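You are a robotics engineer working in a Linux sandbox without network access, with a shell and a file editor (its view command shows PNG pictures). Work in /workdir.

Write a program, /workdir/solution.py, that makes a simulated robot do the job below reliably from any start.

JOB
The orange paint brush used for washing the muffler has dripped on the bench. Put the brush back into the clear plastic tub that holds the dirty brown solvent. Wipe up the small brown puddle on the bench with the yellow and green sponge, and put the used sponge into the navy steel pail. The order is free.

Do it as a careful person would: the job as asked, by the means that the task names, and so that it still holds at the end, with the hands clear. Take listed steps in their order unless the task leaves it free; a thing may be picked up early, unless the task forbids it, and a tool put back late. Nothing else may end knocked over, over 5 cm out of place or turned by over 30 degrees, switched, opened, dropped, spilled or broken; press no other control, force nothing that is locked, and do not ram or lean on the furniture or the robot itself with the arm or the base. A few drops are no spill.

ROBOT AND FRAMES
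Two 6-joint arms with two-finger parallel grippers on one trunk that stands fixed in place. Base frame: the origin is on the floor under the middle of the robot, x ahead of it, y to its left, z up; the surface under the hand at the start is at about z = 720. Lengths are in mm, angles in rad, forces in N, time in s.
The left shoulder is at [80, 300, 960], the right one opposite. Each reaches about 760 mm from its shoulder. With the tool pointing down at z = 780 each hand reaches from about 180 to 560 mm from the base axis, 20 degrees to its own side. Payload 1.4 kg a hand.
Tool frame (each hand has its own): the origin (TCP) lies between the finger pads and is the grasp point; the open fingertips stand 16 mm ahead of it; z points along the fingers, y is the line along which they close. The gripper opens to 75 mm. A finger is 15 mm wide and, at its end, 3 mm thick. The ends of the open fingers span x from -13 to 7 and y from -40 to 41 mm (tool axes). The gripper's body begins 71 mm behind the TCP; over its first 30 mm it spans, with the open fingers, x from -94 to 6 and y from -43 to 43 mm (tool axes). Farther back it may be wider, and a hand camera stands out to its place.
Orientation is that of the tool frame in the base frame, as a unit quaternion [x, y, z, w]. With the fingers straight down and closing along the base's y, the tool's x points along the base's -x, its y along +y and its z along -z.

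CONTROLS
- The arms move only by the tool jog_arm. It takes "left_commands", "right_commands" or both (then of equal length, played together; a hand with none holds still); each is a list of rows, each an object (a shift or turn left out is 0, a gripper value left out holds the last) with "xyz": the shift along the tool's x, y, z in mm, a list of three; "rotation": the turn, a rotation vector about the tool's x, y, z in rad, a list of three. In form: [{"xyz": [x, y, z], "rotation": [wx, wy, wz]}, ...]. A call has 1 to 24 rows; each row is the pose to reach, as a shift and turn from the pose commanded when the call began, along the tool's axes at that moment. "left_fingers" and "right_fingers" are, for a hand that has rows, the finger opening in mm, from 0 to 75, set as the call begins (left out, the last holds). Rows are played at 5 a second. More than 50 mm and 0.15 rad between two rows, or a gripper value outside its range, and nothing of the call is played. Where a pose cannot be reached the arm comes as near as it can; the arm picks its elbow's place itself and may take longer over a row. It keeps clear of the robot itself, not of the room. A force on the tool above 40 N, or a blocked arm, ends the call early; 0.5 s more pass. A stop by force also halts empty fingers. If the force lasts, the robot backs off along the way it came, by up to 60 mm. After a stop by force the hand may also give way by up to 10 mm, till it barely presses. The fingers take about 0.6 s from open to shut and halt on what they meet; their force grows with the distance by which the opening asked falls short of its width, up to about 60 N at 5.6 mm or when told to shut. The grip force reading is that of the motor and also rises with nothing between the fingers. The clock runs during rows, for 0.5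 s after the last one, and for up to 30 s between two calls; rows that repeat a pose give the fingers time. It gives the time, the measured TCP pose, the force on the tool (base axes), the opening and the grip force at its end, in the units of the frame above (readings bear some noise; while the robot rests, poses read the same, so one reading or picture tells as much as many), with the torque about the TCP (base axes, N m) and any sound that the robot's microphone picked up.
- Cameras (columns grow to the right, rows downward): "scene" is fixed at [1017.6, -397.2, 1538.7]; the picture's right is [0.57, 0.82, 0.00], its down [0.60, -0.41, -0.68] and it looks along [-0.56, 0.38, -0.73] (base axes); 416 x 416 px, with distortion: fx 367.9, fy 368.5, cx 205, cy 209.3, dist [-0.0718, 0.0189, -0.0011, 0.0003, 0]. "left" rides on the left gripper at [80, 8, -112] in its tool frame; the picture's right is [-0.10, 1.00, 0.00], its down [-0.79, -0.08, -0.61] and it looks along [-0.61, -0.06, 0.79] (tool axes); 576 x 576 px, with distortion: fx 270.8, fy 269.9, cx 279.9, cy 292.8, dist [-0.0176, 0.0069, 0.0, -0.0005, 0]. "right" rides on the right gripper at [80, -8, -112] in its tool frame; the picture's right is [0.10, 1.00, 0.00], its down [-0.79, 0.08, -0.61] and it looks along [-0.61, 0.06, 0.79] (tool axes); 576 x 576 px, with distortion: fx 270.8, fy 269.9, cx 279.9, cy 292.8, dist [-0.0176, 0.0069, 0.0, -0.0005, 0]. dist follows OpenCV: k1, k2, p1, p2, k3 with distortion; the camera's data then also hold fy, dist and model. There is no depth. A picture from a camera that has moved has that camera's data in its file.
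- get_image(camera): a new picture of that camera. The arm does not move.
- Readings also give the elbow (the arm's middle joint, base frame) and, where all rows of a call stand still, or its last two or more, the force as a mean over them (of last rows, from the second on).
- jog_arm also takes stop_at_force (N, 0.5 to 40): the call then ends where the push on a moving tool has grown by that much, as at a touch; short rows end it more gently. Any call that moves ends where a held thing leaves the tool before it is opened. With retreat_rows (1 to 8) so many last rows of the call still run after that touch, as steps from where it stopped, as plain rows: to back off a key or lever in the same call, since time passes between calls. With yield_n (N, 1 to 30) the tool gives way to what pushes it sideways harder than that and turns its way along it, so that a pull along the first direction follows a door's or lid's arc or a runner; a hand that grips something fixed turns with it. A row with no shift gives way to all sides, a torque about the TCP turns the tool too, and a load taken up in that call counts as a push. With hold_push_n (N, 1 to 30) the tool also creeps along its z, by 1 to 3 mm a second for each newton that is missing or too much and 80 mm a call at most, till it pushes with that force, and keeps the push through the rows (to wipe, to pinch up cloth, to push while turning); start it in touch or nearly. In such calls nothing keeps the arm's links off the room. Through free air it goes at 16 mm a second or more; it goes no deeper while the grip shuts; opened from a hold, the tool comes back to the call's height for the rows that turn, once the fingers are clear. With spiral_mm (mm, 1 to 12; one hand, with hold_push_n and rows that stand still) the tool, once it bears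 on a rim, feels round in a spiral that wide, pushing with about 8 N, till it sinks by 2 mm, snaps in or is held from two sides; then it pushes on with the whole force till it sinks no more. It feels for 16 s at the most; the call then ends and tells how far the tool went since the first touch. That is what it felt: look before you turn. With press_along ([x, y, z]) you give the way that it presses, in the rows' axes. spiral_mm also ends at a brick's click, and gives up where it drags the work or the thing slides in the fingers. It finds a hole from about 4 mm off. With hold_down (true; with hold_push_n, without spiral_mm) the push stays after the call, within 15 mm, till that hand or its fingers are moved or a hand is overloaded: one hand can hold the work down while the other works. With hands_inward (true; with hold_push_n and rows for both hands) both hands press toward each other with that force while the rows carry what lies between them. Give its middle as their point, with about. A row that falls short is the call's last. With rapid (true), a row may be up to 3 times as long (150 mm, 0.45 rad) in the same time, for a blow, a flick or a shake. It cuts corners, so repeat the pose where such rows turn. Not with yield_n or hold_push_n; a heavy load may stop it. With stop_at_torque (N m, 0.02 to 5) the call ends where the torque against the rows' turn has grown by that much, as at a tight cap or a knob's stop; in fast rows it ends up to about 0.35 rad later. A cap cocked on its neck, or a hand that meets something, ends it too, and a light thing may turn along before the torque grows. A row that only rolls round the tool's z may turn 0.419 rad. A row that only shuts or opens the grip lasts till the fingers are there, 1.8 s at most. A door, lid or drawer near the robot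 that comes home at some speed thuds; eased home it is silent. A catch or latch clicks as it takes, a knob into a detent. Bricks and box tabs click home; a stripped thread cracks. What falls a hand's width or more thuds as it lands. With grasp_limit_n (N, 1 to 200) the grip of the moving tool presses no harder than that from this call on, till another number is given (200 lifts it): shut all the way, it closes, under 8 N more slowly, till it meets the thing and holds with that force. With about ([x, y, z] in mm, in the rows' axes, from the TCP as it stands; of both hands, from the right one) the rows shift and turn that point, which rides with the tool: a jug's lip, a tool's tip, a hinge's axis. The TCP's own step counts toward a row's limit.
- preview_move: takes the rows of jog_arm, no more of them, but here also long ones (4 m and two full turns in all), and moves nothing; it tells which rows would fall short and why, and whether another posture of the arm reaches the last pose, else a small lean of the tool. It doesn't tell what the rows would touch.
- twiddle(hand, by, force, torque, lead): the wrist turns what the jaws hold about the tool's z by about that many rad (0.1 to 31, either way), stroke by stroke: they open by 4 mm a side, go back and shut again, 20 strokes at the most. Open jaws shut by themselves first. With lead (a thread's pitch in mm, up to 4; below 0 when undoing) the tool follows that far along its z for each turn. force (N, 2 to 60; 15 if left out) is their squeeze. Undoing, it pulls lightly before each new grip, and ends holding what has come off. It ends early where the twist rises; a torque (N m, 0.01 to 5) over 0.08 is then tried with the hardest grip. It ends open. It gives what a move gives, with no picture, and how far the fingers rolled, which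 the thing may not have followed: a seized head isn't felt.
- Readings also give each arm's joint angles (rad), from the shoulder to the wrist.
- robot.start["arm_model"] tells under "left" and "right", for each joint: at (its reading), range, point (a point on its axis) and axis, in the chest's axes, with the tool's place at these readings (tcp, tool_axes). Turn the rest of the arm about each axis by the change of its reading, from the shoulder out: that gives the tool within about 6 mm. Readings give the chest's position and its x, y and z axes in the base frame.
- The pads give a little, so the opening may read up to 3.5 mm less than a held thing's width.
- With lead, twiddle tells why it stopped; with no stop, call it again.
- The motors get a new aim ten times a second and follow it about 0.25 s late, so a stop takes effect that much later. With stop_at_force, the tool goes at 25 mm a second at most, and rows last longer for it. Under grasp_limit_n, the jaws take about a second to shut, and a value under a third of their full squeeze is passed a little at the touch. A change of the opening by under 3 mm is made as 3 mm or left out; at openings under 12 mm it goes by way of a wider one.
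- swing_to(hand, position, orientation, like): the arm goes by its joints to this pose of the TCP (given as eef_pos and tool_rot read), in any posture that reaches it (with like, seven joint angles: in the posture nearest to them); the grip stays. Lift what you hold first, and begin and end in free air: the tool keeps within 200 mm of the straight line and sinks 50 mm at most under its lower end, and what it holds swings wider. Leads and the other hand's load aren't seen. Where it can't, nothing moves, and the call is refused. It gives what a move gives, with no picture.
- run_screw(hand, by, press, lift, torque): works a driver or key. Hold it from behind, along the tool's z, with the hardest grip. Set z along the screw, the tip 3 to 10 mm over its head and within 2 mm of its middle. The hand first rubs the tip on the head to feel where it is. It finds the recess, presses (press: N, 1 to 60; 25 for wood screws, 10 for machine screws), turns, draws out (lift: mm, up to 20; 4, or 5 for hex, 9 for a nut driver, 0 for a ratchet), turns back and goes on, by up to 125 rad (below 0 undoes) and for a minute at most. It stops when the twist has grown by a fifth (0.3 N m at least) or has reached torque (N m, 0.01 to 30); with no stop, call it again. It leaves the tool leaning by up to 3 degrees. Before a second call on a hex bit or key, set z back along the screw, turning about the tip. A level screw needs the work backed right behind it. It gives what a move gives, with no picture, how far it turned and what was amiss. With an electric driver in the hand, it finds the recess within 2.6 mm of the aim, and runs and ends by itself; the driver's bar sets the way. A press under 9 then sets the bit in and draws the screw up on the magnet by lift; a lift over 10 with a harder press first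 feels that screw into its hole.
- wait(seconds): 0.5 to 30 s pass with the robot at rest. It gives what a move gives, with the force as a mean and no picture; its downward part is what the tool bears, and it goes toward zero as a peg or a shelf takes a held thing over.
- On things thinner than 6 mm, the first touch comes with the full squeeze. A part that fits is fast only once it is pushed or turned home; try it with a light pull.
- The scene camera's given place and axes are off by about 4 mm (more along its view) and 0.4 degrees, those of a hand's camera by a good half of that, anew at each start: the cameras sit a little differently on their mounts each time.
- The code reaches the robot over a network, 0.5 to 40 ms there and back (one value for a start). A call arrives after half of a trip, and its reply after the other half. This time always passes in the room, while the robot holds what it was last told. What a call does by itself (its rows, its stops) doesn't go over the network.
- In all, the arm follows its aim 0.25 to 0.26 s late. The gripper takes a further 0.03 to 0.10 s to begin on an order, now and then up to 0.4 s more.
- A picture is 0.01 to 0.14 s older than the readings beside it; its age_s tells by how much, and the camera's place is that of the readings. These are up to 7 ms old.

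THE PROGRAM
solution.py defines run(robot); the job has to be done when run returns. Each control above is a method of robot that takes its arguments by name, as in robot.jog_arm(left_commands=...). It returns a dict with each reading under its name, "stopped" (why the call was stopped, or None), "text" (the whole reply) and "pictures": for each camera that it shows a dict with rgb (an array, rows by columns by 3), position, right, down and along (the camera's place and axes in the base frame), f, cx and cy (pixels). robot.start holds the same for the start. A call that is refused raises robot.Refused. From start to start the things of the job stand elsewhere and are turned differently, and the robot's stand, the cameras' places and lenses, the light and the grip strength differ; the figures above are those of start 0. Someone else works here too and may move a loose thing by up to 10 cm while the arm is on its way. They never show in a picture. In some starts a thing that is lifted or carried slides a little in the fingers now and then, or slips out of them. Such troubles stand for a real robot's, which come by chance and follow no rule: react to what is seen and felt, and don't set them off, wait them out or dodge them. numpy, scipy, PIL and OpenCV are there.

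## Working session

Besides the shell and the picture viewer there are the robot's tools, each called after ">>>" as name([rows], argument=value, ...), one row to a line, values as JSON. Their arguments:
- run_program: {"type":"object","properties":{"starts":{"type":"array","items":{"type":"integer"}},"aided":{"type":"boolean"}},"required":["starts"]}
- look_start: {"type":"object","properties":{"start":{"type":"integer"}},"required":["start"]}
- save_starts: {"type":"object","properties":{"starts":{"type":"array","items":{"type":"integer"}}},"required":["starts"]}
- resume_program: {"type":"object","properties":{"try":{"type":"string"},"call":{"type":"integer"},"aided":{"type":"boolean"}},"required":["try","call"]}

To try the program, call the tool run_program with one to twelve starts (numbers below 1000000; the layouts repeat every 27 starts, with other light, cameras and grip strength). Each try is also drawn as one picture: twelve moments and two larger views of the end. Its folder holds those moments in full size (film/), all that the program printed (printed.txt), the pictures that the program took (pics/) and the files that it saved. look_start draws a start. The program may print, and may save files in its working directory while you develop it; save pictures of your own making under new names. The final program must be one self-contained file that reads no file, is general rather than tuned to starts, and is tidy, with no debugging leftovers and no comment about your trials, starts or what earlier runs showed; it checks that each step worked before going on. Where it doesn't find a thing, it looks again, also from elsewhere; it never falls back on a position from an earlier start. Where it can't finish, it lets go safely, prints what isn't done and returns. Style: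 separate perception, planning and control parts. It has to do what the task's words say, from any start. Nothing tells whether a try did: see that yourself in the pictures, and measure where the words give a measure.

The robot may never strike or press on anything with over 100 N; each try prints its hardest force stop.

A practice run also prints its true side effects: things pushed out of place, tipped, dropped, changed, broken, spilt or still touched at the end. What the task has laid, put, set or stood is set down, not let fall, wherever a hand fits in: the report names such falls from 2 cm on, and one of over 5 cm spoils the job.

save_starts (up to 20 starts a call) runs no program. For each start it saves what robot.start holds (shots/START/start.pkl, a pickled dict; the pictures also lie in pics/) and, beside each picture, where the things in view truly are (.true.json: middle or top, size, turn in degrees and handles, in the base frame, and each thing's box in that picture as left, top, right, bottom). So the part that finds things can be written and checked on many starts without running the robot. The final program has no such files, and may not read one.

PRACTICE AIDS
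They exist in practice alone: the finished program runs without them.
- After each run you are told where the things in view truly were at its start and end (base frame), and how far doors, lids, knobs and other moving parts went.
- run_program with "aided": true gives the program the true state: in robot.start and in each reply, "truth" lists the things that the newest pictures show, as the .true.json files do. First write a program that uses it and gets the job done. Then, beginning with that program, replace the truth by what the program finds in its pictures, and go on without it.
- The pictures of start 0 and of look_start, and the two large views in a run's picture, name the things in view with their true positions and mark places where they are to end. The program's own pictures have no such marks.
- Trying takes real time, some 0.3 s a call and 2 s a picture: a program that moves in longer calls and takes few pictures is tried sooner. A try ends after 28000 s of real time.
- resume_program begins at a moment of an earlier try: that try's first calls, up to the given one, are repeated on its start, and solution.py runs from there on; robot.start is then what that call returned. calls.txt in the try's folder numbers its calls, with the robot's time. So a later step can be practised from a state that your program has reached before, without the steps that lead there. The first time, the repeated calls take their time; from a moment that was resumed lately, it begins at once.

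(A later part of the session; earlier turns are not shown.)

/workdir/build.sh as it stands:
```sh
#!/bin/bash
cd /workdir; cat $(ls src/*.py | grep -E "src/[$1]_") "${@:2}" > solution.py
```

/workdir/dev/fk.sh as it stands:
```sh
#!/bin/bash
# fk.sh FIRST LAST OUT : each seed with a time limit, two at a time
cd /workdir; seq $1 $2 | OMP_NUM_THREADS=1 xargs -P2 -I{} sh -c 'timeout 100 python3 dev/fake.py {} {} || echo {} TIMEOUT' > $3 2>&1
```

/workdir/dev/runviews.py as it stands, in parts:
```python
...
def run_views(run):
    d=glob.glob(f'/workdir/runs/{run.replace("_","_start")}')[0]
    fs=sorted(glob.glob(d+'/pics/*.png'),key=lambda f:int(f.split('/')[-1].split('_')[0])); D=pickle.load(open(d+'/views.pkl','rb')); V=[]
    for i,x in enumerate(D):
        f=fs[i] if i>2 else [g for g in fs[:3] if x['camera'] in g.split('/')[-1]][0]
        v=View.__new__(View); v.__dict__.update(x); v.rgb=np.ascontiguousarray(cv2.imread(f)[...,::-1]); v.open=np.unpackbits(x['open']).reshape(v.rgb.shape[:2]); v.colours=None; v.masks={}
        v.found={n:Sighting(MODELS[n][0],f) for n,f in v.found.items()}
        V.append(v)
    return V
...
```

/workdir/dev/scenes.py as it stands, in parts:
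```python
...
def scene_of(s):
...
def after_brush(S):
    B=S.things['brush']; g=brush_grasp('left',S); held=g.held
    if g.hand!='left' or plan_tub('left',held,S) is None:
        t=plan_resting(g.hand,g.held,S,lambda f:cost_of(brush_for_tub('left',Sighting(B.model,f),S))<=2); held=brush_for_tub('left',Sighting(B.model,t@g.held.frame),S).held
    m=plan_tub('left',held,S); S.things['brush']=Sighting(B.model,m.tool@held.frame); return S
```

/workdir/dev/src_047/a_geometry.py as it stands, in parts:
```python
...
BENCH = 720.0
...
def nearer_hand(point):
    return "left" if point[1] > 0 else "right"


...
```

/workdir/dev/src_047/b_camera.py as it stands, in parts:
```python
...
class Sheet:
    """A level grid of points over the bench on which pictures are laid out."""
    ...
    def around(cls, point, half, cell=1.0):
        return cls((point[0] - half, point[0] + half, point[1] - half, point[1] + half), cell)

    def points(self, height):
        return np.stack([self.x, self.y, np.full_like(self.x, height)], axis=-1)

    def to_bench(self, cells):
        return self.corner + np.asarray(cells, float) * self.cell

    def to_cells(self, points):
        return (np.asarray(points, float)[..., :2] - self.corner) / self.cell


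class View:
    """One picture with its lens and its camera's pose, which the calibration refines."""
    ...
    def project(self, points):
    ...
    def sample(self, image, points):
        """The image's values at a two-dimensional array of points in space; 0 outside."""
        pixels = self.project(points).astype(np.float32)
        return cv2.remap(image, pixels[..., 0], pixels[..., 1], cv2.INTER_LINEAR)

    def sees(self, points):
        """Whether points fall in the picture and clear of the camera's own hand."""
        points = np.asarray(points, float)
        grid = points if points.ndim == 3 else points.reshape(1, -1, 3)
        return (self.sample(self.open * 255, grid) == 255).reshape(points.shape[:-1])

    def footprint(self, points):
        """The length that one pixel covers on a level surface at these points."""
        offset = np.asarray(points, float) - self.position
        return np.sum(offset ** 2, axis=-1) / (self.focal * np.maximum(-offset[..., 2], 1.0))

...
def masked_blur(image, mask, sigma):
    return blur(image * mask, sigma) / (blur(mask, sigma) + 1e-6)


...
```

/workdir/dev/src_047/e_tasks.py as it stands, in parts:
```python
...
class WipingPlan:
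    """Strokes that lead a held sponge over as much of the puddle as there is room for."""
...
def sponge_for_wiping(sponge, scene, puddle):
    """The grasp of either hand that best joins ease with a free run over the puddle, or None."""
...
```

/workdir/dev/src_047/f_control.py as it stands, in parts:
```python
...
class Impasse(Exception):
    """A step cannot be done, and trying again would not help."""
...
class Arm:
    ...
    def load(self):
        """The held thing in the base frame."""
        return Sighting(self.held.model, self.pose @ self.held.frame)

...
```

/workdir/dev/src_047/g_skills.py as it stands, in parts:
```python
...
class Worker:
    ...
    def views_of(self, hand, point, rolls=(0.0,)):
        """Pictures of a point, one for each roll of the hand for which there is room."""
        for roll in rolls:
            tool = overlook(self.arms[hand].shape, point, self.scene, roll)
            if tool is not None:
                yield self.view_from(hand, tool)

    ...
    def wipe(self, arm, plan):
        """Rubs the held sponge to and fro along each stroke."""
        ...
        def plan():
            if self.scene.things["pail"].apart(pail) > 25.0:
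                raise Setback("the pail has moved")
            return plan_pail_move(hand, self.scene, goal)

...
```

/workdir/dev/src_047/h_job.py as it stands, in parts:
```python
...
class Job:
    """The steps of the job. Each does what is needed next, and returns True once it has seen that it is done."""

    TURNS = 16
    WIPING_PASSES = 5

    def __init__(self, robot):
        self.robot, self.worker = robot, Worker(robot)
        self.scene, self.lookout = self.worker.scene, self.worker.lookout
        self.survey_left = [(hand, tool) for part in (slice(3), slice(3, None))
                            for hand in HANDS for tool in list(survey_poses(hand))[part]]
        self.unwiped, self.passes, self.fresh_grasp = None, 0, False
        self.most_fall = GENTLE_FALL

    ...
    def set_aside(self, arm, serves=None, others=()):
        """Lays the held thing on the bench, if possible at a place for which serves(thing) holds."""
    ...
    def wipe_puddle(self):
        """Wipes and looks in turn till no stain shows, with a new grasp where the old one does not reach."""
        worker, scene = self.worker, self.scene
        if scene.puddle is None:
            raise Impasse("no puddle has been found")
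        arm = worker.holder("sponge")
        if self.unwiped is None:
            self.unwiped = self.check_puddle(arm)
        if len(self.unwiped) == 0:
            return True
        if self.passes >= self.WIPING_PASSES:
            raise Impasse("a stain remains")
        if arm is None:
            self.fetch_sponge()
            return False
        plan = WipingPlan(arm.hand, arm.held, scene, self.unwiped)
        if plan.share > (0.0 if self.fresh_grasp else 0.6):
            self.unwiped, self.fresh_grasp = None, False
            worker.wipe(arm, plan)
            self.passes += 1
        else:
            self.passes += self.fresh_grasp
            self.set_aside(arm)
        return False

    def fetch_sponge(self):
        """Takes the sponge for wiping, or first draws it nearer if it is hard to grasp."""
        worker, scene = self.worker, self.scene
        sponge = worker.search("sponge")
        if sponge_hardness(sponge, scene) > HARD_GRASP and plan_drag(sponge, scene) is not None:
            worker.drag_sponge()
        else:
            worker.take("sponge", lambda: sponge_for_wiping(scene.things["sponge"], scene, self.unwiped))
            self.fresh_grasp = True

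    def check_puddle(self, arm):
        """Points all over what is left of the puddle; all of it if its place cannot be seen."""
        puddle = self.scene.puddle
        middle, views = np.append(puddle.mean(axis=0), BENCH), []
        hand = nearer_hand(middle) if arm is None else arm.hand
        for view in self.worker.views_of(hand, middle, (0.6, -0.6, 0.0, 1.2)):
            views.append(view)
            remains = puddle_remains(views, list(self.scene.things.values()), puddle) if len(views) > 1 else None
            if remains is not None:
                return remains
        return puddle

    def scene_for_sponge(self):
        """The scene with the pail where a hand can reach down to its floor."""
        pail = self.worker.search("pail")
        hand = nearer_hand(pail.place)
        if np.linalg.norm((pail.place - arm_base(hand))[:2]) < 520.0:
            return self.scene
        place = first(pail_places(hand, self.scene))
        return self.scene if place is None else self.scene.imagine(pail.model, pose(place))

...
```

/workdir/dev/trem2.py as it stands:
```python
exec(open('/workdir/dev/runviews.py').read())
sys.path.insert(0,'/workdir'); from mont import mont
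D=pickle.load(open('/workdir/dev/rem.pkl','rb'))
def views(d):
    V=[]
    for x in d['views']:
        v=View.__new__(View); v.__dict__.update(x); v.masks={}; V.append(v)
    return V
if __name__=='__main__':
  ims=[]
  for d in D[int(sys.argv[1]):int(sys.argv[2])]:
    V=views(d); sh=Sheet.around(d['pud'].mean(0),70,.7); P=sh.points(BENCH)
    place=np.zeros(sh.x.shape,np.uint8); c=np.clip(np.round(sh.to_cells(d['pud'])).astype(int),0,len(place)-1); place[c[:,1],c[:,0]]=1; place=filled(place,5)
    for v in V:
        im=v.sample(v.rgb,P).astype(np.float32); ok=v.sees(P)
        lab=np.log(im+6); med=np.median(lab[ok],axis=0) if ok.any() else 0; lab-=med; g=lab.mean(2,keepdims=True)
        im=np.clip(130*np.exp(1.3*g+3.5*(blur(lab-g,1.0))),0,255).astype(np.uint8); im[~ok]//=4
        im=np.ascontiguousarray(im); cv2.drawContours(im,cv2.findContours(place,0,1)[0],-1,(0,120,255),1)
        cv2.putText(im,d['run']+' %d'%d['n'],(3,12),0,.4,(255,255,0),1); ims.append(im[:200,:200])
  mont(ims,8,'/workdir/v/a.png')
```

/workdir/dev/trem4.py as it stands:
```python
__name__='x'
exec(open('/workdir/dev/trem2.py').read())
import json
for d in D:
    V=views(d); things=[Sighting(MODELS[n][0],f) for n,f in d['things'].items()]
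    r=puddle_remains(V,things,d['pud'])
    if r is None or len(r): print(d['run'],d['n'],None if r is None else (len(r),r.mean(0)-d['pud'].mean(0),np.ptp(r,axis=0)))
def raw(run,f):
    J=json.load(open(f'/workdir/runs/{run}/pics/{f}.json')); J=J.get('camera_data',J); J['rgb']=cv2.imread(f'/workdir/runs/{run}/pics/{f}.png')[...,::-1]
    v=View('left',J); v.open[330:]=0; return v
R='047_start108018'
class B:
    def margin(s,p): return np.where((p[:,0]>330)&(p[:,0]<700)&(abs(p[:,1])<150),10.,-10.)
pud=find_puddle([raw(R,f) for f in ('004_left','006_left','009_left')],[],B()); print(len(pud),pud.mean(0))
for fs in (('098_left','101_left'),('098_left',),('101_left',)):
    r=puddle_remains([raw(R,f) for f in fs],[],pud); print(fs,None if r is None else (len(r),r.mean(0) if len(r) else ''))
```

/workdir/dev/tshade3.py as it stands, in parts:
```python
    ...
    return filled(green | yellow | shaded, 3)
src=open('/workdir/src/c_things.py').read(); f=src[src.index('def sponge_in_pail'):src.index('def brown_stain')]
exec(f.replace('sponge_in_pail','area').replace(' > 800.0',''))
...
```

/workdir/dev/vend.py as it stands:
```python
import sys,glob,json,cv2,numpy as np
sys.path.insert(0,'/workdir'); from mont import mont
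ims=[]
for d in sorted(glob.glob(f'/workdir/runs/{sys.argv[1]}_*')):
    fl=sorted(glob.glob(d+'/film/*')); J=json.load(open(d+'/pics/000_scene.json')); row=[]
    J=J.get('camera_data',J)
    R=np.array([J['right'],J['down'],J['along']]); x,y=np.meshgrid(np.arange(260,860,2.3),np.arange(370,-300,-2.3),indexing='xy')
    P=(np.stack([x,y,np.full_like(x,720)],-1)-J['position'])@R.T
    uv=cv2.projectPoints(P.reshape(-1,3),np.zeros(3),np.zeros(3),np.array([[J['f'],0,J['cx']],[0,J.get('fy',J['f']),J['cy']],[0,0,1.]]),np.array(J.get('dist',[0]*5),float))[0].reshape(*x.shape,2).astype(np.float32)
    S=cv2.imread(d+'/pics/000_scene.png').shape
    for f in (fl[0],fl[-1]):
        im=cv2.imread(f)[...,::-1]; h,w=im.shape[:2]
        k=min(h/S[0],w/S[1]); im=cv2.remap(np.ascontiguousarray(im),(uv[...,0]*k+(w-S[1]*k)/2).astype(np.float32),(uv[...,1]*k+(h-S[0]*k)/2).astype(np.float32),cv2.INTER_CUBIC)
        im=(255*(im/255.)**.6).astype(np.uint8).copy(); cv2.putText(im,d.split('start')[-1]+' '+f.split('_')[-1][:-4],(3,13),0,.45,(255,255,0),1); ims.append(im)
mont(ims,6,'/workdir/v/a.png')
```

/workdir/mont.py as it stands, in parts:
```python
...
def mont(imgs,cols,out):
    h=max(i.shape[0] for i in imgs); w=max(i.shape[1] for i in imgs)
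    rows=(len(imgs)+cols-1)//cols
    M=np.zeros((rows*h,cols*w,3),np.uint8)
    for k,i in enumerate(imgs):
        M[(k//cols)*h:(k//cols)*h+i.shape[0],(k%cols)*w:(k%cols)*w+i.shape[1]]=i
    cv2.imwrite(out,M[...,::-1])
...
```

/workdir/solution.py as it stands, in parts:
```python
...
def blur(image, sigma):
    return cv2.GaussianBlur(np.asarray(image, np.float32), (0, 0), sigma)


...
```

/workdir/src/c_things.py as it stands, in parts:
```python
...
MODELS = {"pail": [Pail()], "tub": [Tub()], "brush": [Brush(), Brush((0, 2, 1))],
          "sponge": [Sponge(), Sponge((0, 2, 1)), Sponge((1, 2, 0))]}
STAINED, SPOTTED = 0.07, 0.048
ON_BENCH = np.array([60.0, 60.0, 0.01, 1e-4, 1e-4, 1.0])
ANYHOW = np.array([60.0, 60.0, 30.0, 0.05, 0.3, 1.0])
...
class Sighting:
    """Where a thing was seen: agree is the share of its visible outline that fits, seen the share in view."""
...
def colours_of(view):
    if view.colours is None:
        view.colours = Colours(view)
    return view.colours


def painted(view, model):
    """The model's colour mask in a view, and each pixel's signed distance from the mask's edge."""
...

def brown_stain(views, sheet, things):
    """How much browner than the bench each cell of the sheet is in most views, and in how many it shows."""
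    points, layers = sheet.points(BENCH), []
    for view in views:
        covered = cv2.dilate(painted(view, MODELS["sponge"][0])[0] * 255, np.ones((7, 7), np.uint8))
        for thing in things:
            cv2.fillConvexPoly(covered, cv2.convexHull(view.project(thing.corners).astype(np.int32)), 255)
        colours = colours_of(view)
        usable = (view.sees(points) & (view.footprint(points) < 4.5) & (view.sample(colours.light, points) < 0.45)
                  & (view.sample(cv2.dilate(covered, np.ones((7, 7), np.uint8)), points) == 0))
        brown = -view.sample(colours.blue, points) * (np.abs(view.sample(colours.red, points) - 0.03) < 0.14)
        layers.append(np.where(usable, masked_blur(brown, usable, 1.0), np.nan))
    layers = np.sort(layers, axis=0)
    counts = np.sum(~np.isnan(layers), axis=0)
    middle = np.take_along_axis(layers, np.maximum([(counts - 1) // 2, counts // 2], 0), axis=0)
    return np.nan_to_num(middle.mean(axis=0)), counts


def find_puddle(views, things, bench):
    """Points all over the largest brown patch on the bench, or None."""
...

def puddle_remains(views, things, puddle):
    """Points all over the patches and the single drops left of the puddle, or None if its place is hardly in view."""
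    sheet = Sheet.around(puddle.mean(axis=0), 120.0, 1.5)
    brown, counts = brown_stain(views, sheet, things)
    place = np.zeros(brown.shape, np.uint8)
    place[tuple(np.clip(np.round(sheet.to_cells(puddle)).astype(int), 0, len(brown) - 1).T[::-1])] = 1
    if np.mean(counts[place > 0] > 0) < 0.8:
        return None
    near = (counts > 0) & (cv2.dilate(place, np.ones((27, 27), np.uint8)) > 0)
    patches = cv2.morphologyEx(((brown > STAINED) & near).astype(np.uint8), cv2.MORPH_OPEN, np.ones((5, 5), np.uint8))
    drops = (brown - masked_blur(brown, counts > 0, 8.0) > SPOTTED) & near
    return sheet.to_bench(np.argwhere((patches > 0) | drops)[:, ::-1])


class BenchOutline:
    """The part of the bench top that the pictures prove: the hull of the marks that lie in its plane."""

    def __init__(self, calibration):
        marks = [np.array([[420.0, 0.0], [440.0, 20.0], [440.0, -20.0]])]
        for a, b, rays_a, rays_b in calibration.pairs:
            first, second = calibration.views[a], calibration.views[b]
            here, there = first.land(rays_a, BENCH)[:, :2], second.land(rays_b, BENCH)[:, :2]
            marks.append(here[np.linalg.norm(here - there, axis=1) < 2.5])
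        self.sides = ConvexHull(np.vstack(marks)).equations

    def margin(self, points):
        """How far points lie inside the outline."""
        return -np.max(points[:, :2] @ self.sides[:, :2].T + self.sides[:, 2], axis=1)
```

```bash
cd /workdir && cat > dev/trem5.py <<'E'
__name__='x'
exec(open('/workdir/dev/trem2.py').read())
import json
def raw(run,f):
    J=json.load(open(f'/workdir/runs/{run}/pics/{f}.json')); J=J.get('camera_data',J); J['rgb']=cv2.imread(f'/workdir/runs/{run}/pics/{f}.png')[...,::-1]
    v=View('left',J); v.open[330:]=0; return v
R='047_start108018'
class B:
    def margin(s,p): return np.where((p[:,0]>330)&(p[:,0]<700)&(abs(p[:,1])<150),10.,-10.)
pud=find_puddle([raw(R,f) for f in ('004_left','006_left','009_left')],[],B())
C=[(d['run'],views(d),[Sighting(MODELS[n][0],f) for n,f in d['things'].items()],d['pud']) for d in D]+[(R,[raw(R,f) for f in ('098_left','101_left')],[],pud)]
rows=[]
for run,V,things,pud in C:
    sh=Sheet.around(pud.mean(0),120,1.5); P=sh.points(BENCH)
    place=np.zeros(sh.x.shape,np.uint8); c=np.clip(np.round(sh.to_cells(pud)).astype(int),0,len(place)-1); place[c[:,1],c[:,0]]=1
    near=cv2.dilate(place,np.ones((27,27),np.uint8))>0; r=[]
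    for view in V:
        covered = cv2.dilate(painted(view, MODELS["sponge"][0])[0] * 255, np.ones((13, 13), np.uint8))
        for thing in things: cv2.fillConvexPoly(covered, cv2.convexHull(view.project(thing.corners).astype(np.int32)), 255)
        ok=near&view.sees(P)&(view.sample(covered,P)==0); L=view.sample(colours_of(view).light,P)
        loc=(L-masked_blur(L,ok,6))*ok; i=np.unravel_index(loc.argmax(),loc.shape)
        r.append((loc.max(),(L*ok).max(),(loc>.4).sum(),P[i][:2]-pud.mean(0)))
    rows.append((run,r))
for run,r in sorted(rows,key=lambda x:-max(a[0] for a in x[1]))[:30]: print(run.ljust(16),' | '.join('%.2f %.2f %3d %s'%(a[0],a[1],a[2],np.round(a[3])) for a in r))
E
python dev/trem5.py
```

```text
041_54008        0.66 0.67   8 [-36. -42.] | 0.56 0.52   4 [-36. -39.]
044_81002        0.63 0.57   2 [-50.  18.] | 0.48 0.36   1 [-50.  18.]
042_54018        0.61 0.62   4 [-44.  -3.] | 0.45 0.51   1 [-42. -16.]
047_start108018  0.43 0.55   2 [-32. -46.] | 0.55 0.80   3 [-40. -34.]
045_81022        0.46 0.50   2 [-26.  45.] | 0.29 0.38   0 [-26.  43.]
043_81021        0.34 0.46   0 [10. -6.] | 0.30 0.44   0 [10. -6.]
041_54001        0.24 0.37   0 [-15.   4.] | 0.33 0.45   0 [-45. -21.]
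042_54020        0.31 0.49   0 [10. -8.] | 0.32 0.43   0 [10. -8.]
045_108002       0.32 0.43   0 [-14.   6.] | 0.28 0.37   0 [10. -5.]
043_54025        0.30 0.49   0 [10. -6.] | 0.31 0.47   0 [10. -6.]
042_54022        0.31 0.49   0 [10. -8.] | 0.29 0.41   0 [10. -8.]
042_54017        0.31 0.46   0 [10. -8.] | 0.29 0.42   0 [-14.   4.]
045_81016        0.26 0.49   0 [10. -6.] | 0.31 0.37   0 [-38. -45.]
042_54021        0.30 0.43   0 [10. -6.] | 0.27 0.44   0 [10. -6.]
044_81026        0.30 0.41   0 [-34. -45.] | 0.24 0.38   0 [10. -6.]
043_81008        0.28 0.46   0 [10. -7.] | 0.30 0.39   0 [10. -7.]
041_54005        0.30 0.48   0 [10. -6.] | 0.26 0.38   0 [10. -6.]
044_81003        0.28 0.39   0 [-14.   6.] | 0.30 0.37   0 [10. -6.]
041_54007        0.26 0.38   0 [-14.   5.] | 0.30 0.36   0 [-14.   5.]
041_54000        0.29 0.46   0 [-14.   4.] | 0.30 0.45   0 [10. -8.]
045_108023       0.25 0.37   0 [10. -6.] | 0.29 0.42   0 [10. -6.]
042_54019        0.29 0.43   0 [-62.  -6.] | 0.29 0.40   0 [10. -8.]
045_81017        0.29 0.46   0 [10. -6.] | 0.25 0.40   0 [10. -6.]
044_81024        0.29 0.36   0 [-14.   6.] | 0.28 0.30   0 [-14.   6.]
045_81013        0.29 0.43   0 [-14.   4.] | 0.27 0.41   0 [-14.   4.]
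042_54023        0.27 0.38   0 [10. -6.] | 0.29 0.41   0 [10. -6.]
041_54010        0.26 0.36   0 [10. -8.] | 0.29 0.38   0 [-14.   4.]
044_81006        0.27 0.39   0 [10. -7.] | 0.29 0.36   0 [-14.   5.]
044_81000        0.26 0.46   0 [10. -8.] | 0.28 0.46   0 [10. -8.]
042_54013        0.28 0.47   0 [10. -8.] | 0.28 0.41   0 [10. -8.]
```

```bash
cd /workdir && python - <<'E'
p='src/c_things.py'
s=open(p).read()
s=s.replace("STAINED, SPOTTED = 0.07, 0.048\n","STAINED, SPOTTED, GLINTING = 0.07, 0.048, 0.42\n")
old=s[s.index("def brown_stain"):s.index("    layers = np.sort(layers, axis=0)")]
new='''def bare_bench(view, points, things):
    """Whether points of the bench show sharply and clear of the things."""
    covered = cv2.dilate(painted(view, MODELS["sponge"][0])[0] * 255, np.ones((7, 7), np.uint8))
    for thing in things:
        cv2.fillConvexPoly(covered, cv2.convexHull(view.project(thing.corners).astype(np.int32)), 255)
    covered = cv2.dilate(covered, np.ones((7, 7), np.uint8))
    return view.sees(points) & (view.footprint(points) < 4.5) & (view.sample(covered, points) == 0)


def glints(view, sheet, things):
    """The cells of the sheet that flash far lighter than the bench round them, as only something wet does."""
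    points = sheet.points(BENCH)
    bare, light = bare_bench(view, points, things), view.sample(colours_of(view).light, points)
    return bare & (light - masked_blur(light, bare, 6.0) > GLINTING)


def brown_stain(views, sheet, things):
    """How much browner than the bench each cell of the sheet is in most views, and in how many it shows."""
    points, layers = sheet.points(BENCH), []
    for view in views:
        colours = colours_of(view)
        usable = bare_bench(view, points, things) & (view.sample(colours.light, points) < 0.45)
        brown = -view.sample(colours.blue, points) * (np.abs(view.sample(colours.red, points) - 0.03) < 0.14)
        layers.append(np.where(usable, masked_blur(brown, usable, 1.0), np.nan))
'''
s=s.replace(old,new)
old=s[s.index("def puddle_remains"):s.index("class BenchOutline")]
new='''def puddle_remains(views, things, puddle, with_drops):
    """Points all over what is left of the puddle, or None if too little of its place is in view."""
    sheet = Sheet.around(puddle.mean(axis=0), 120.0, 1.5)
    brown, counts = brown_stain(views, sheet, things)
    place = np.zeros(brown.shape, np.uint8)
    place[tuple(np.clip(np.round(sheet.to_cells(puddle)).astype(int), 0, len(brown) - 1).T[::-1])] = 1
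    if np.mean(counts[place > 0] > 0) < 0.8:
        return None
    near = cv2.dilate(place, np.ones((27, 27), np.uint8)) > 0
    wet = cv2.morphologyEx(((brown > STAINED) & near).astype(np.uint8), cv2.MORPH_OPEN, np.ones((5, 5), np.uint8)) > 0
    if with_drops:
        spots = (counts > 0) & (brown - masked_blur(brown, counts > 0, 8.0) > SPOTTED)
        wet |= near & np.any([spots] + [glints(view, sheet, things) for view in views], axis=0)
    return sheet.to_bench(np.argwhere(wet)[:, ::-1])


'''
s=s.replace(old,new)
open(p,'w').write(s)

p='src/h_job.py'
s=open(p).read()
s=s.replace("    WIPING_PASSES = 5\n","    WIPING_PASSES, FINE_PASSES, FEW_DROPS = 5, 2, 45\n")
old=s[s.index("        plan = WipingPlan(arm.hand"):s.index("    def fetch_sponge")]
new='''        plan, drops = WipingPlan(arm.hand, arm.held, scene, self.unwiped), len(self.unwiped) < self.FEW_DROPS
        if plan.share > (0.0 if self.fresh_grasp or drops else 0.6):
            self.unwiped, self.fresh_grasp = None, False
            worker.wipe(arm, plan)
            self.passes += 1
        elif drops:
            raise Impasse("a few drops are out of the sponge's reach")
        else:
            self.passes += self.fresh_grasp
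            self.set_aside(arm)
        return False

'''
s=s.replace(old,new)
old=s[s.index("    def check_puddle"):s.index("    def scene_for_sponge")]
new='''    def check_puddle(self, arm):
        """Points all over what is left of the puddle; all of it if its place cannot be seen.

        Specks count as drops only at first: one that outlasts being wiped again and again is a mark of the bench.
        """
        puddle, with_drops = self.scene.puddle, self.passes <= self.FINE_PASSES
        middle, views = np.append(puddle.mean(axis=0), BENCH), []
        hand = nearer_hand(middle) if arm is None else arm.hand
        for view in self.worker.views_of(hand, middle, (0.6, -0.6, 0.0, 1.2)):
            views.append(view)
            things = list(self.scene.things.values())
            remains = puddle_remains(views, things, puddle, with_drops) if len(views) > 1 else None
            if remains is not None:
                return remains
        return puddle

'''
s=s.replace(old,new)
open(p,'w').write(s)
E
sed -i "s/d\['pud'\])$/d['pud'],True)/; s/\[\],pud);/[],pud,True);/" dev/trem4.py; python dev/trem4.py; cat dev/scenes.py; sed -n 1,200p dev/fake.py | grep -n "puddle" 
```

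```text
041_54008 38 (86, array([-30.26, -43.57]), array([15. , 19.5]))
041_54010 0 (21, array([33.64, 45.43]), array([7.5, 4.5]))
042_54018 16 (81, array([-42.72,   0.04]), array([12., 39.]))
043_81008 0 (6, array([ 26.25, -48.  ]), array([1.5, 3. ]))
044_81002 0 (40, array([-44.85,  17.74]), array([ 9., 12.]))
044_81026 0 (21, array([-30.21, -46.71]), array([6., 6.]))
045_108000 0 (6, array([37.5 , 47.25]), array([3. , 1.5]))
045_81022 0 (14, array([-21.43,  47.46]), array([7.5, 6. ]))
1604 [430.09  76.87]
('098_left', '101_left') (4, array([391.84,  40.49]))
('098_left',) (1, array([398.59,  30.37]))
('101_left',) (3, array([389.59,  43.87]))
import sys; sys.path.insert(0,'/workdir/dev'); from data import *; exec(load('abcde'))
np.set_printoptions(precision=0,suppress=True,linewidth=200)
import os
def scene_of(s):
    f=f'/workdir/dev/sc{s}.pkl'
    if not os.path.exists(f):
        V,D=views(s,globals())
        class C: pass
        C.views=[V[i] for i in D['cal']]; C.pairs=D['pairs']
        W=[v for v in V if v.tag in('scene','homeL','homeR','l0','l1','l2','r0','r1','r2')]
        T={n:min([f for f in [find_on_bench(n,v) for v in W] if f],key=lambda f:f.error) for n in MODELS}
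        B=BenchOutline(C); pickle.dump(({n:t.frame for n,t in T.items()},B.sides,find_puddle(W,list(T.values()),B)),open(f,'wb'))
    T,sides,pud=pickle.load(open(f,'rb')); S=Scene(); S.things={n:Sighting(MODELS[n][0],t) for n,t in T.items()}
    S.bench=BenchOutline.__new__(BenchOutline); S.bench.sides=sides; S.puddle=pud; return S

def after_brush(S):
    B=S.things['brush']; g=brush_grasp('left',S); held=g.held
    if g.hand!='left' or plan_tub('left',held,S) is None:
        t=plan_resting(g.hand,g.held,S,lambda f:cost_of(brush_for_tub('left',Sighting(B.model,f),S))<=2); held=brush_for_tub('left',Sighting(B.model,t@g.held.frame),S).held
    m=plan_tub('left',held,S); S.things['brush']=Sighting(B.model,m.tool@held.frame); return S
18:    b=moved(frame,b); return clearance(b,S.obstacles()[1:]),W.bench.margin(b).min(),np.min(np.linalg.norm(b[:,None,:2]-W.puddle0[::20],axis=2))
61:find_puddle=lambda *a:W.puddle0
62:puddle_remains=lambda *a:W.puddle if len(W.puddle)>12 else W.puddle[:0]
79:def after_wipe(s,r,arm,plan): W.puddle=plan.left; log('   share %.2f'%plan.share,len(plan.left))
104:    S=scene_of(108+seed%27); W.rng=np.random.default_rng(seed); W.log=[]; W.bench=S.bench; W.puddle=W.puddle0=S.puddle
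105:    off=np.r_[W.rng.normal(0,5,2),0]; W.puddle=W.puddle0=S.puddle+off[:2]
108:        o=S.puddle.mean(0)-(482,34); R=W.rng
```

```bash
cd /workdir && cat > dev/tdrops.py <<'E'
exec(open('/workdir/dev/scenes.py').read())
import time
tot=bad=0
for s in range(108,135):
    S=scene_of(s); S.lost=set()
    try: S=after_brush(S)
    except Exception as e: pass
    sp=S.things['sponge']; g=sponge_for_wiping(sp,S,S.puddle)
    if g is None: print(s,'needs drag'); continue
    S.things.pop('sponge'); c=S.puddle.mean(0); r=[]; t=time.time()
    for a in np.arange(8)*np.pi/4:
        u=np.array([np.cos(a),np.sin(a)]); p=c+u*(((S.puddle-c)@u).max()+6)
        drop=p+np.array([(x,y) for x in(-3,0,3) for y in(-3,0,3)],float)
        P=WipingPlan(g.hand,g.held,S,drop); r.append('%.1f/%d'%(P.share,len(P.strokes))); tot+=1; bad+=P.share==0
    print(s,g.hand,r,'%.1fs'%((time.time()-t)/8),flush=True)
print(bad,tot)
E
timeout 550 python dev/tdrops.py
```

```text
108 left ['1.0/1', '1.0/1', '1.0/1', '1.0/1', '1.0/1', '1.0/1', '1.0/1', '1.0/1'] 0.1s
109 left ['1.0/1', '1.0/1', '1.0/1', '1.0/1', '1.0/1', '1.0/1', '1.0/1', '1.0/1'] 0.0s
110 left ['1.0/1', '1.0/1', '1.0/1', '1.0/1', '1.0/1', '1.0/1', '1.0/1', '1.0/1'] 0.0s
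111 left ['1.0/1', '1.0/1', '1.0/1', '1.0/1', '1.0/1', '1.0/1', '1.0/1', '1.0/1'] 0.0s
112 left ['1.0/1', '1.0/1', '1.0/1', '1.0/1', '1.0/1', '1.0/1', '1.0/1', '1.0/1'] 0.2s
113 left ['1.0/1', '1.0/1', '1.0/1', '1.0/1', '1.0/1', '1.0/1', '1.0/1', '1.0/1'] 0.0s
114 left ['1.0/1', '1.0/1', '1.0/1', '1.0/1', '1.0/1', '1.0/1', '1.0/1', '1.0/1'] 0.1s
115 left ['1.0/1', '1.0/1', '1.0/1', '1.0/1', '1.0/1', '1.0/1', '1.0/1', '1.0/1'] 0.0s
116 left ['1.0/1', '1.0/1', '1.0/1', '1.0/1', '1.0/1', '1.0/1', '1.0/1', '0.6/2'] 0.1s
117 right ['1.0/1', '1.0/1', '1.0/1', '1.0/1', '1.0/1', '1.0/1', '1.0/1', '1.0/1'] 0.0s
118 needs drag
119 left ['1.0/1', '1.0/1', '1.0/1', '1.0/1', '1.0/1', '1.0/1', '1.0/1', '1.0/1'] 0.2s
120 left ['1.0/1', '1.0/1', '1.0/1', '1.0/1', '1.0/1', '1.0/1', '1.0/1', '1.0/1'] 0.1s
121 left ['1.0/1', '1.0/1', '1.0/1', '1.0/1', '1.0/1', '1.0/1', '1.0/1', '1.0/1'] 0.1s
122 needs drag
123 left ['1.0/1', '1.0/1', '1.0/1', '1.0/1', '1.0/1', '1.0/1', '1.0/1', '1.0/1'] 0.0s
124 left ['1.0/1', '1.0/1', '1.0/1', '1.0/1', '1.0/1', '1.0/1', '1.0/1', '1.0/1'] 0.0s
125 left ['1.0/1', '1.0/1', '1.0/1', '1.0/1', '1.0/1', '1.0/1', '1.0/1', '1.0/1'] 0.1s
126 left ['1.0/1', '1.0/1', '1.0/1', '1.0/1', '1.0/1', '1.0/1', '1.0/1', '1.0/1'] 0.0s
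127 left ['1.0/1', '1.0/1', '1.0/1', '1.0/1', '1.0/1', '1.0/1', '1.0/1', '1.0/1'] 0.1s
128 left ['1.0/1', '1.0/1', '1.0/1', '1.0/1', '1.0/1', '1.0/1', '1.0/1', '1.0/1'] 0.1s
129 right ['1.0/1', '1.0/1', '1.0/1', '1.0/1', '1.0/1', '1.0/1', '1.0/1', '1.0/1'] 0.0s
130 left ['1.0/1', '1.0/1', '0.1/1', '0.7/1', '1.0/1', '1.0/1', '1.0/1', '1.0/1'] 0.3s
131 needs drag
132 left ['1.0/1', '1.0/1', '1.0/1', '1.0/1', '1.0/1', '1.0/1', '1.0/1', '1.0/1'] 0.1s
133 left ['1.0/1', '1.0/1', '1.0/1', '1.0/1', '1.0/1', '1.0/1', '1.0/1', '1.0/1'] 0.0s
134 left ['1.0/1', '1.0/1', '1.0/1', '1.0/1', '1.0/1', '1.0/1', '1.0/1', '1.0/1'] 0.1s
0 192
```

```bash
cd /workdir && ./build.sh a-h && python -m py_compile solution.py && python dev/unused.py solution.py && timeout 570 dev/fk.sh 108 134 fk/out_048.txt; tail -30 fk/out_048.txt | cut -c1-170
```

```text
unused arg edged colours
unused arg support frame
long [] lines 2261
108 L0 ok take3 lean1 wipe1 lay1 move2 lowe1 fall 7 pail off 5 2s MOVED brush [ 460. -155.] [493. -81.]   
109 L1 ok take4 lay2 lean1 wipe1 move2 lowe1 fall 7 pail off 6 3s MOVED brush [ 358. -180.] [ 401. -238.]   
110 L2 ok take4 lay2 lean1 wipe1 move2 lowe1 fall 10 pail off 10 2s MOVED brush [ 423. -169.] [ 467. -122.]   
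111 L3 ok take4 lay2 lean1 wipe1 move2 lowe1 fall 9 pail off 9 2s MOVED brush [ 475. -220.] [ 529. -176.]   
113 L5 ok take4 lay2 lean1 wipe1 move2 lowe1 fall 9 pail off 15 2s MOVED brush [ 443. -295.] [ 442. -232.]   
114 L6 ok take4 lay2 lean1 wipe1 move2 lowe1 fall 8 pail off 15 2s MOVED brush [403.   1.] [364.  32.]   
115 L7 ok take4 lay2 lean1 wipe1 move2 lowe1 fall 8 pail off 7 3s MOVED brush [ 393. -128.] [ 388. -195.]   
116 L8 ok take4 lay2 lean1 wipe1 move2 lowe1 fall 6 pail off 18 3s MOVED brush [ 382. -196.] [ 408. -239.]   
117 L9 ok take4 lay2 lean1 wipe1 move2 lowe1 fall 9 pail off 4 3s MOVED brush [ 373. -291.] [ 460. -302.]   
112 L4 ok take4 lay2 lean1 drag1 wipe1 move2 lowe1 fall 7 pail off 9 20s MOVED brush [ 464. -196.] [ 548. -193.]   
119 L11 ok take3 lean1 wipe1 lay1 lowe1 fall 9 pail off 0 3s MOVED brush [ 327. -124.] [ 375. -179.]   
120 L12 ok take4 lay2 lean1 wipe1 move2 lowe1 fall 7 pail off 2 2s MOVED brush [ 423. -132.] [489. -94.]   
121 L13 ok take4 lay2 lean1 wipe1 move2 lowe1 fall 10 pail off 8 3s MOVED brush [ 426. -371.] [ 396. -290.]   
118 L10 ok take4 lay2 lean1 drag1 wipe1 move2 lowe1 fall 9 pail off 13 16s MOVED brush [ 472. -206.] [ 503. -279.]   
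122 L14 ok take4 lay2 lean1 drag1 wipe1 move2 lowe1 fall 7 pail off 3 4s MOVED brush [403.  -3.] [389.  54.]   
124 L16 ok take3 lean1 wipe1 lay1 lowe1 fall 8 pail off 0 2s MOVED brush [ 309. -137.] [ 382. -100.]   
123 L15 ok take4 lay2 lean1 wipe1 move2 lowe1 fall 9 pail off 5 6s MOVED brush [ 473. -305.] [ 547. -356.]   
125 L17 ok take4 lay2 lean1 wipe1 move2 lowe1 fall 11 pail off 12 3s MOVED brush [ 531. -154.] [ 453. -180.]   
126 L18 ok take3 lean1 wipe1 lay1 move2 lowe1 fall 6 pail off 3 2s   
127 L19 ok take4 lay2 lean1 wipe1 move2 lowe1 fall 8 pail off 5 2s MOVED brush [ 379. -163.] [ 429. -238.]   
128 L20 ok take4 lay2 lean1 wipe1 move2 lowe1 fall 9 pail off 10 2s MOVED brush [ 371. -327.] [ 421. -273.]   
130 L22 FAIL take4 lay2 lean1 wipe2 move2 lowe1 fall 6 pail off 0 7s MOVED brush [379. -60.] [ 439. -138.]   Not done: the puddle is not wiped up (a few drops are out of 
129 L21 ok take4 lay2 lean1 drag1 wipe2 move2 lowe1 fall 7 pail off 6 16s MOVED brush [ 487. -274.] [ 527. -216.]   
132 L24 ok take3 lean1 wipe1 lay1 move2 lowe1 fall 7 pail off 4 2s MOVED brush [289. -94.] [ 322. -143.]   
133 L25 ok take3 lean1 wipe1 lay1 move2 lowe1 fall 7 pail off 3 2s MOVED brush [392. -27.] [361. -72.]   
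134 L26 ok take4 lay2 lean1 wipe1 move2 lowe1 fall 9 pail off 7 3s MOVED brush [400.  -2.] [369. -63.]   
131 L23 ok take4 lay2 lean1 drag1 wipe1 move2 lowe1 fall 9 pail off 7 29s MOVED brush [439. -27.] [ 423. -103.]   
```

```bash
cd /workdir && sed -i 's/        elif drops:$/        elif drops and self.fresh_grasp:/' src/h_job.py && ./build.sh a-h && sed -n '/def wipe_puddle/,/def fetch_sponge/p' src/h_job.py && timeout 570 dev/fk.sh 108 188 fk/out_048.txt; grep -c " ok " fk/out_048.txt; grep -v " ok " fk/out_048.txt | cut -c1-220; grep " L22 " fk/out_048.txt | cut -c1-200
```

```text
    def wipe_puddle(self):
        """Wipes and looks in turn till no stain shows, with a new grasp where the old one does not reach."""
        worker, scene = self.worker, self.scene
        if scene.puddle is None:
            raise Impasse("no puddle has been found")
        arm = worker.holder("sponge")
        if self.unwiped is None:
            self.unwiped = self.check_puddle(arm)
        if len(self.unwiped) == 0:
            return True
        if self.passes >= self.WIPING_PASSES:
            raise Impasse("a stain remains")
        if arm is None:
            self.fetch_sponge()
            return False
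        plan, drops = WipingPlan(arm.hand, arm.held, scene, self.unwiped), len(self.unwiped) < self.FEW_DROPS
        if plan.share > (0.0 if self.fresh_grasp or drops else 0.6):
            self.unwiped, self.fresh_grasp = None, False
            worker.wipe(arm, plan)
            self.passes += 1
        elif drops and self.fresh_grasp:
            raise Impasse("a few drops are out of the sponge's reach")
        else:
            self.passes += self.fresh_grasp
            self.set_aside(arm)
        return False

    def fetch_sponge(self):
81
Setback: there is no way to work on the sponge.
Setback: there is no way to work on the sponge.
130 L22 ok take5 lay3 lean1 wipe3 move2 lowe1 fall 6 pail off 10 19s MOVED brush [379. -60.] [ 439. -138.]   
157 L22 ok take4 lean1 wipe4 lay2 move2 lowe1 fall 7 pail off 3 30s   
184 L22 ok take4 lean1 wipe1 lay1 move2 lowe1 fall 22 pail off 14 9s MOVED sponge [400.   5.] [450. -25.] ['there is no way to work on the sponge']  
```

>>> run_program(starts=[135022,135018,135008,135010,135026,135004,135023,135014,135021,135013,135016,135001])

```text
start 135022: the program ran to its end; ended at 302 s after 173 calls; force stops 0; side effects: none; picture: runs/048_start135022/film.png
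truly, at the start (base frame, mm): orange paint brush middle [373.0, -66.0, 726.0], turned -109.0 degrees; clear plastic tub middle [450.0, 243.0, 749.0], turned 166.0 degrees; sponge middle [618.0, 262.0, 736.0]; navy steel pail middle [674.0, -144.0, 795.0], turned -2.0 degrees; chrome heat shield middle [725.0, 285.0, 728.0], turned -76.0 degrees; exhaust paint lid middle [725.0, 155.0, 722.0], turned -90.0 degrees
truly, at the end (base frame, mm): orange paint brush middle [447.0, 229.0, 759.0], turned 75.0 degrees; clear plastic tub middle [450.0, 243.0, 749.0], turned 166.0 degrees; sponge middle [651.0, -134.0, 740.0]; navy steel pail middle [670.0, -150.0, 795.0], turned 3.0 degrees

start 135018: the program ran to its end; ended at 290 s after 179 calls; force stops 0; side effects: none; picture: runs/048_start135018/film.png
truly, at the start (base frame, mm): orange paint brush middle [395.0, -214.0, 726.0], turned -47.0 degrees; clear plastic tub middle [400.0, 287.0, 749.0], turned 139.0 degrees; sponge middle [578.0, 111.0, 736.0]; navy steel pail middle [672.0, -157.0, 795.0], turned 90.0 degrees; chrome heat shield middle [675.0, 285.0, 728.0], turned -76.0 degrees; exhaust paint lid middle [675.0, 155.0, 722.0], turned -90.0 degrees; copper exhaust gasket middle [750.0, 100.0, 722.0], turned -90.0 degrees; steel parts tray middle [810.0, 295.0, 734.0], turned -88.0 degrees
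truly, at the end (base frame, mm): orange paint brush middle [386.0, 274.0, 760.0], turned 48.0 degrees; clear plastic tub middle [400.0, 287.0, 749.0], turned 139.0 degrees; sponge middle [642.0, -151.0, 740.0]; navy steel pail middle [670.0, -157.0, 795.0], turned 92.0 degrees; chrome heat shield middle [675.0, 285.0, 728.0], turned -76.0 degrees; exhaust paint lid middle [675.0, 155.0, 722.0], turned -90.0 degrees

start 135008: the program ran to its end; ended at 405 s after 282 calls; force stops 0; side effects: none; picture: runs/048_start135008/film.png
truly, at the start (base frame, mm): orange paint brush middle [390.0, -185.0, 726.0], turned 122.0 degrees; clear plastic tub middle [414.0, 203.0, 749.0], turned -144.0 degrees; sponge middle [591.0, 74.0, 736.0]; navy steel pail middle [588.0, -176.0, 795.0], turned 77.0 degrees; chrome heat shield middle [725.0, 235.0, 728.0], turned -76.0 degrees; exhaust paint lid middle [725.0, 105.0, 722.0], turned -90.0 degrees
truly, at the end (base frame, mm): orange paint brush middle [406.0, 218.0, 760.0], turned -53.0 degrees; clear plastic tub middle [414.0, 203.0, 749.0], turned -144.0 degrees; sponge middle [579.0, -152.0, 740.0]; navy steel pail middle [596.0, -175.0, 795.0], turned 75.0 degrees

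start 135010: the program ran to its end; ended at 406 s after 235 calls; force stops 0; side effects: none; picture: runs/048_start135010/film.png
truly, at the start (base frame, mm): orange paint brush middle [471.0, -209.0, 726.0], turned -19.0 degrees; clear plastic tub middle [487.0, 195.0, 749.0], turned 14.0 degrees; sponge middle [669.0, 197.0, 736.0]; navy steel pail middle [740.0, -135.0, 795.0], turned 163.0 degrees; chrome heat shield middle [775.0, 235.0, 728.0], turned -76.0 degrees
truly, at the end (base frame, mm): orange paint brush middle [485.0, 218.0, 760.0], turned -79.0 degrees; clear plastic tub middle [483.0, 199.0, 749.0], turned 11.0 degrees; sponge middle [715.0, -119.0, 740.0]; navy steel pail middle [737.0, -129.0, 795.0], turned 160.0 degrees
Setback: the brush has slipped out of the fingers.

start 135026: the program ran to its end; ended at 322 s after 186 calls; force stops 0; side effects: none; picture: runs/048_start135026/film.png
truly, at the start (base frame, mm): orange paint brush middle [378.0, -260.0, 726.0], turned 117.0 degrees; clear plastic tub middle [403.0, 261.0, 749.0], turned 67.0 degrees; sponge middle [611.0, 215.0, 736.0]; navy steel pail middle [705.0, -123.0, 795.0], turned -107.0 degrees; chrome heat shield middle [725.0, 235.0, 728.0], turned -76.0 degrees; exhaust paint lid middle [725.0, 105.0, 722.0], turned -90.0 degrees
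truly, at the end (base frame, mm): orange paint brush middle [386.0, 273.0, 760.0], turned -20.0 degrees; clear plastic tub middle [403.0, 261.0, 749.0], turned 67.0 degrees; sponge middle [680.0, -116.0, 740.0]; navy steel pail middle [701.0, -123.0, 795.0], turned -109.0 degrees

start 135004: the program ran to its end; ended at 374 s after 206 calls; force stops 0; side effects: none; picture: runs/048_start135004/film.png
truly, at the start (base frame, mm): orange paint brush middle [463.0, -213.0, 726.0], turned 127.0 degrees; clear plastic tub middle [511.0, 185.0, 749.0], turned 110.0 degrees; sponge middle [685.0, 56.0, 736.0]; navy steel pail middle [785.0, -157.0, 795.0], turned 175.0 degrees; chrome heat shield middle [775.0, 235.0, 728.0], turned -76.0 degrees
truly, at the end (base frame, mm): orange paint brush middle [496.0, 178.0, 759.0], turned 19.0 degrees; clear plastic tub middle [511.0, 185.0, 749.0], turned 110.0 degrees; sponge middle [758.0, -154.0, 740.0]; navy steel pail middle [776.0, -170.0, 795.0], turned -179.0 degrees

start 135023: the program ran to its end; ended at 345 s after 184 calls; force stops 0; side effects: none; picture: runs/048_start135023/film.png
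truly, at the start (base frame, mm): orange paint brush middle [471.0, -197.0, 726.0], turned 57.0 degrees; clear plastic tub middle [482.0, 211.0, 749.0], turned -65.0 degrees; sponge middle [679.0, 8.0, 736.0]; navy steel pail middle [766.0, -256.0, 795.0], turned -80.0 degrees; chrome heat shield middle [775.0, 185.0, 728.0], turned -76.0 degrees
truly, at the end (base frame, mm): orange paint brush middle [462.0, 200.0, 761.0], turned 25.0 degrees; clear plastic tub middle [482.0, 211.0, 749.0], turned -65.0 degrees; sponge middle [734.0, -250.0, 740.0]; navy steel pail middle [760.0, -259.0, 795.0], turned -75.0 degrees

start 135014: the program ran to its end; ended at 330 s after 196 calls; force stops 0; side effects: none; picture: runs/048_start135014/film.png
truly, at the start (base frame, mm): orange paint brush middle [411.0, -120.0, 726.0], turned 163.0 degrees; clear plastic tub middle [535.0, 270.0, 749.0], turned -99.0 degrees; sponge middle [635.0, 114.0, 736.0]; navy steel pail middle [661.0, -108.0, 795.0], turned 76.0 degrees; chrome heat shield middle [725.0, 285.0, 728.0], turned -76.0 degrees; exhaust paint lid middle [725.0, 155.0, 722.0], turned -90.0 degrees
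truly, at the end (base frame, mm): orange paint brush middle [508.0, 274.0, 762.0], turned -11.0 degrees; clear plastic tub middle [535.0, 270.0, 749.0], turned -99.0 degrees; sponge middle [651.0, -128.0, 740.0]; navy steel pail middle [655.0, -106.0, 795.0], turned 73.0 degrees

start 135021: the program ran to its end; ended at 379 s after 211 calls; force stops 0; side effects: none; picture: runs/048_start135021/film.png
truly, at the start (base frame, mm): orange paint brush middle [489.0, -264.0, 726.0], turned -137.0 degrees; clear plastic tub middle [514.0, 218.0, 749.0], turned 71.0 degrees; sponge middle [625.0, 4.0, 736.0]; navy steel pail middle [716.0, -202.0, 795.0], turned -129.0 degrees; chrome heat shield middle [725.0, 185.0, 728.0], turned -76.0 degrees; exhaust paint lid middle [725.0, 55.0, 722.0], turned -90.0 degrees
truly, at the end (base frame, mm): orange paint brush middle [491.0, 227.0, 761.0], turned -20.0 degrees; clear plastic tub middle [514.0, 218.0, 749.0], turned 71.0 degrees; sponge middle [690.0, -185.0, 740.0]; navy steel pail middle [711.0, -199.0, 795.0], turned -138.0 degrees

start 135013: the program ran to its end; ended at 321 s after 228 calls; force stops 0; side effects: none; picture: runs/048_start135013/film.png
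truly, at the start (base frame, mm): orange paint brush middle [427.0, -370.0, 726.0], turned 125.0 degrees; clear plastic tub middle [482.0, 181.0, 749.0], turned -19.0 degrees; sponge middle [620.0, 121.0, 736.0]; navy steel pail middle [662.0, -205.0, 795.0], turned -20.0 degrees; chrome heat shield middle [725.0, 185.0, 728.0], turned -76.0 degrees; exhaust paint lid middle [725.0, 55.0, 722.0], turned -90.0 degrees
truly, at the end (base frame, mm): orange paint brush middle [477.0, 160.0, 761.0], turned 70.0 degrees; clear plastic tub middle [482.0, 181.0, 749.0], turned -19.0 degrees; sponge middle [589.0, -168.0, 740.0]; navy steel pail middle [607.0, -190.0, 795.0], turned -22.0 degrees
Setback: the pail has moved.

start 135016: the program ran to its end; ended at 224 s after 136 calls; force stops 0; side effects: none; picture: runs/048_start135016/film.png
truly, at the start (base frame, mm): orange paint brush middle [305.0, -137.0, 726.0], turned -91.0 degrees; clear plastic tub middle [353.0, 209.0, 749.0], turned 116.0 degrees; sponge middle [546.0, 131.0, 736.0]; navy steel pail middle [544.0, -184.0, 795.0], turned -173.0 degrees; chrome heat shield middle [675.0, 235.0, 728.0], turned -76.0 degrees; exhaust paint lid middle [675.0, 105.0, 722.0], turned -90.0 degrees; steel parts tray middle [810.0, 245.0, 734.0], turned -88.0 degrees
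truly, at the end (base frame, mm): orange paint brush middle [337.0, 202.0, 760.0], turned 26.0 degrees; clear plastic tub middle [353.0, 209.0, 749.0], turned 116.0 degrees; sponge middle [509.0, -262.0, 740.0]; navy steel pail middle [530.0, -271.0, 795.0], turned -171.0 degrees; chrome heat shield middle [675.0, 235.0, 728.0], turned -76.0 degrees
Setback: the pail has moved.

start 135001: the program ran to its end; ended at 339 s after 234 calls; force stops 0; side effects: none; picture: runs/048_start135001/film.png
truly, at the start (base frame, mm): orange paint brush middle [363.0, -188.0, 726.0], turned 158.0 degrees; clear plastic tub middle [406.0, 250.0, 749.0], turned -82.0 degrees; sponge middle [578.0, 42.0, 736.0]; navy steel pail middle [609.0, -158.0, 795.0], turned 126.0 degrees; chrome heat shield middle [675.0, 235.0, 728.0], turned -76.0 degrees; exhaust paint lid middle [675.0, 105.0, 722.0], turned -90.0 degrees; steel parts tray middle [810.0, 245.0, 734.0], turned -88.0 degrees
truly, at the end (base frame, mm): orange paint brush middle [388.0, 248.0, 760.0], turned 8.0 degrees; clear plastic tub middle [406.0, 250.0, 749.0], turned -82.0 degrees; sponge middle [581.0, -149.0, 740.0]; navy steel pail middle [607.0, -156.0, 795.0], turned 131.0 degrees; chrome heat shield middle [675.0, 235.0, 728.0], turned -76.0 degrees
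```

```bash
cd /workdir && cat > dev/vwet.py <<'E'
# vwet.py RUNNO : puddle place in the first good hand view and in the last hand views that show it
exec(open('/workdir/dev/runviews.py').read())
sys.path.insert(0,'/workdir'); from mont import mont
import json
def raw(f):
    J=json.load(open(f[:-4]+'.json')); J=J.get('camera_data',J); J['rgb']=cv2.imread(f)[...,::-1]
    v=View(f.split('_')[-1][:-4],J); v.tag=f.split('/')[-1][:-4]
    if v.camera!='scene': v.open[300:]=0
    return v
class B:
    def margin(s,p): return np.where((p[:,0]>330)&(p[:,0]<620)&(abs(p[:,1])<140),10.,-10.)
ims=[]
for d in sorted(glob.glob(f'/workdir/runs/{sys.argv[1]}_*')):
    fs=sorted(glob.glob(d+'/pics/*.png'),key=lambda f:int(f.split('/')[-1].split('_')[0])); V=[raw(f) for f in fs if 'scene' not in f]
    pud=find_puddle(V[:8],[],B())
    if pud is None: print(d,'none'); continue
    sh=Sheet.around(pud.mean(0),75,.75); P=sh.points(BENCH); Q=np.c_[pud,np.full(len(pud),BENCH)]
    def good(v):
        y=v.sample(cv2.dilate(painted(v,MODELS['sponge'][0])[0],np.ones((5,5),np.uint8)),Q[None])[0]>0
        return np.mean(v.sees(Q)&~y)>.85 and np.median(v.footprint(Q))<1.6
    G=[v for v in V if good(v)]
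    for v in G[:1]+G[1:][-3:]:
        im=v.sample(v.rgb,P).astype(np.float32); ok=v.sees(P)
        lab=np.log(im+6); lab-=np.median(lab[ok],axis=0); g=lab.mean(2,keepdims=True)
        im=np.clip(130*np.exp(1.3*g+3.5*(blur(lab-g,1.0))),0,255).astype(np.uint8); im[~ok]//=4
        im=np.ascontiguousarray(im[:200,:200]); cv2.putText(im,d.split('start')[-1]+' '+v.tag,(3,12),0,.4,(255,255,0),1); ims.append(im)
    while len(ims)%4: ims.append(np.zeros((200,200,3),np.uint8))
mont(ims,8,'/workdir/v/b.png')
E
python dev/vwet.py 048; python dev/vend.py 048; md5sum solution.py runs/048_start135001/solution.py
```

```text
3230223089650f5e258b99d75f2f2d86  solution.py
3230223089650f5e258b99d75f2f2d86  runs/048_start135001/solution.py
```

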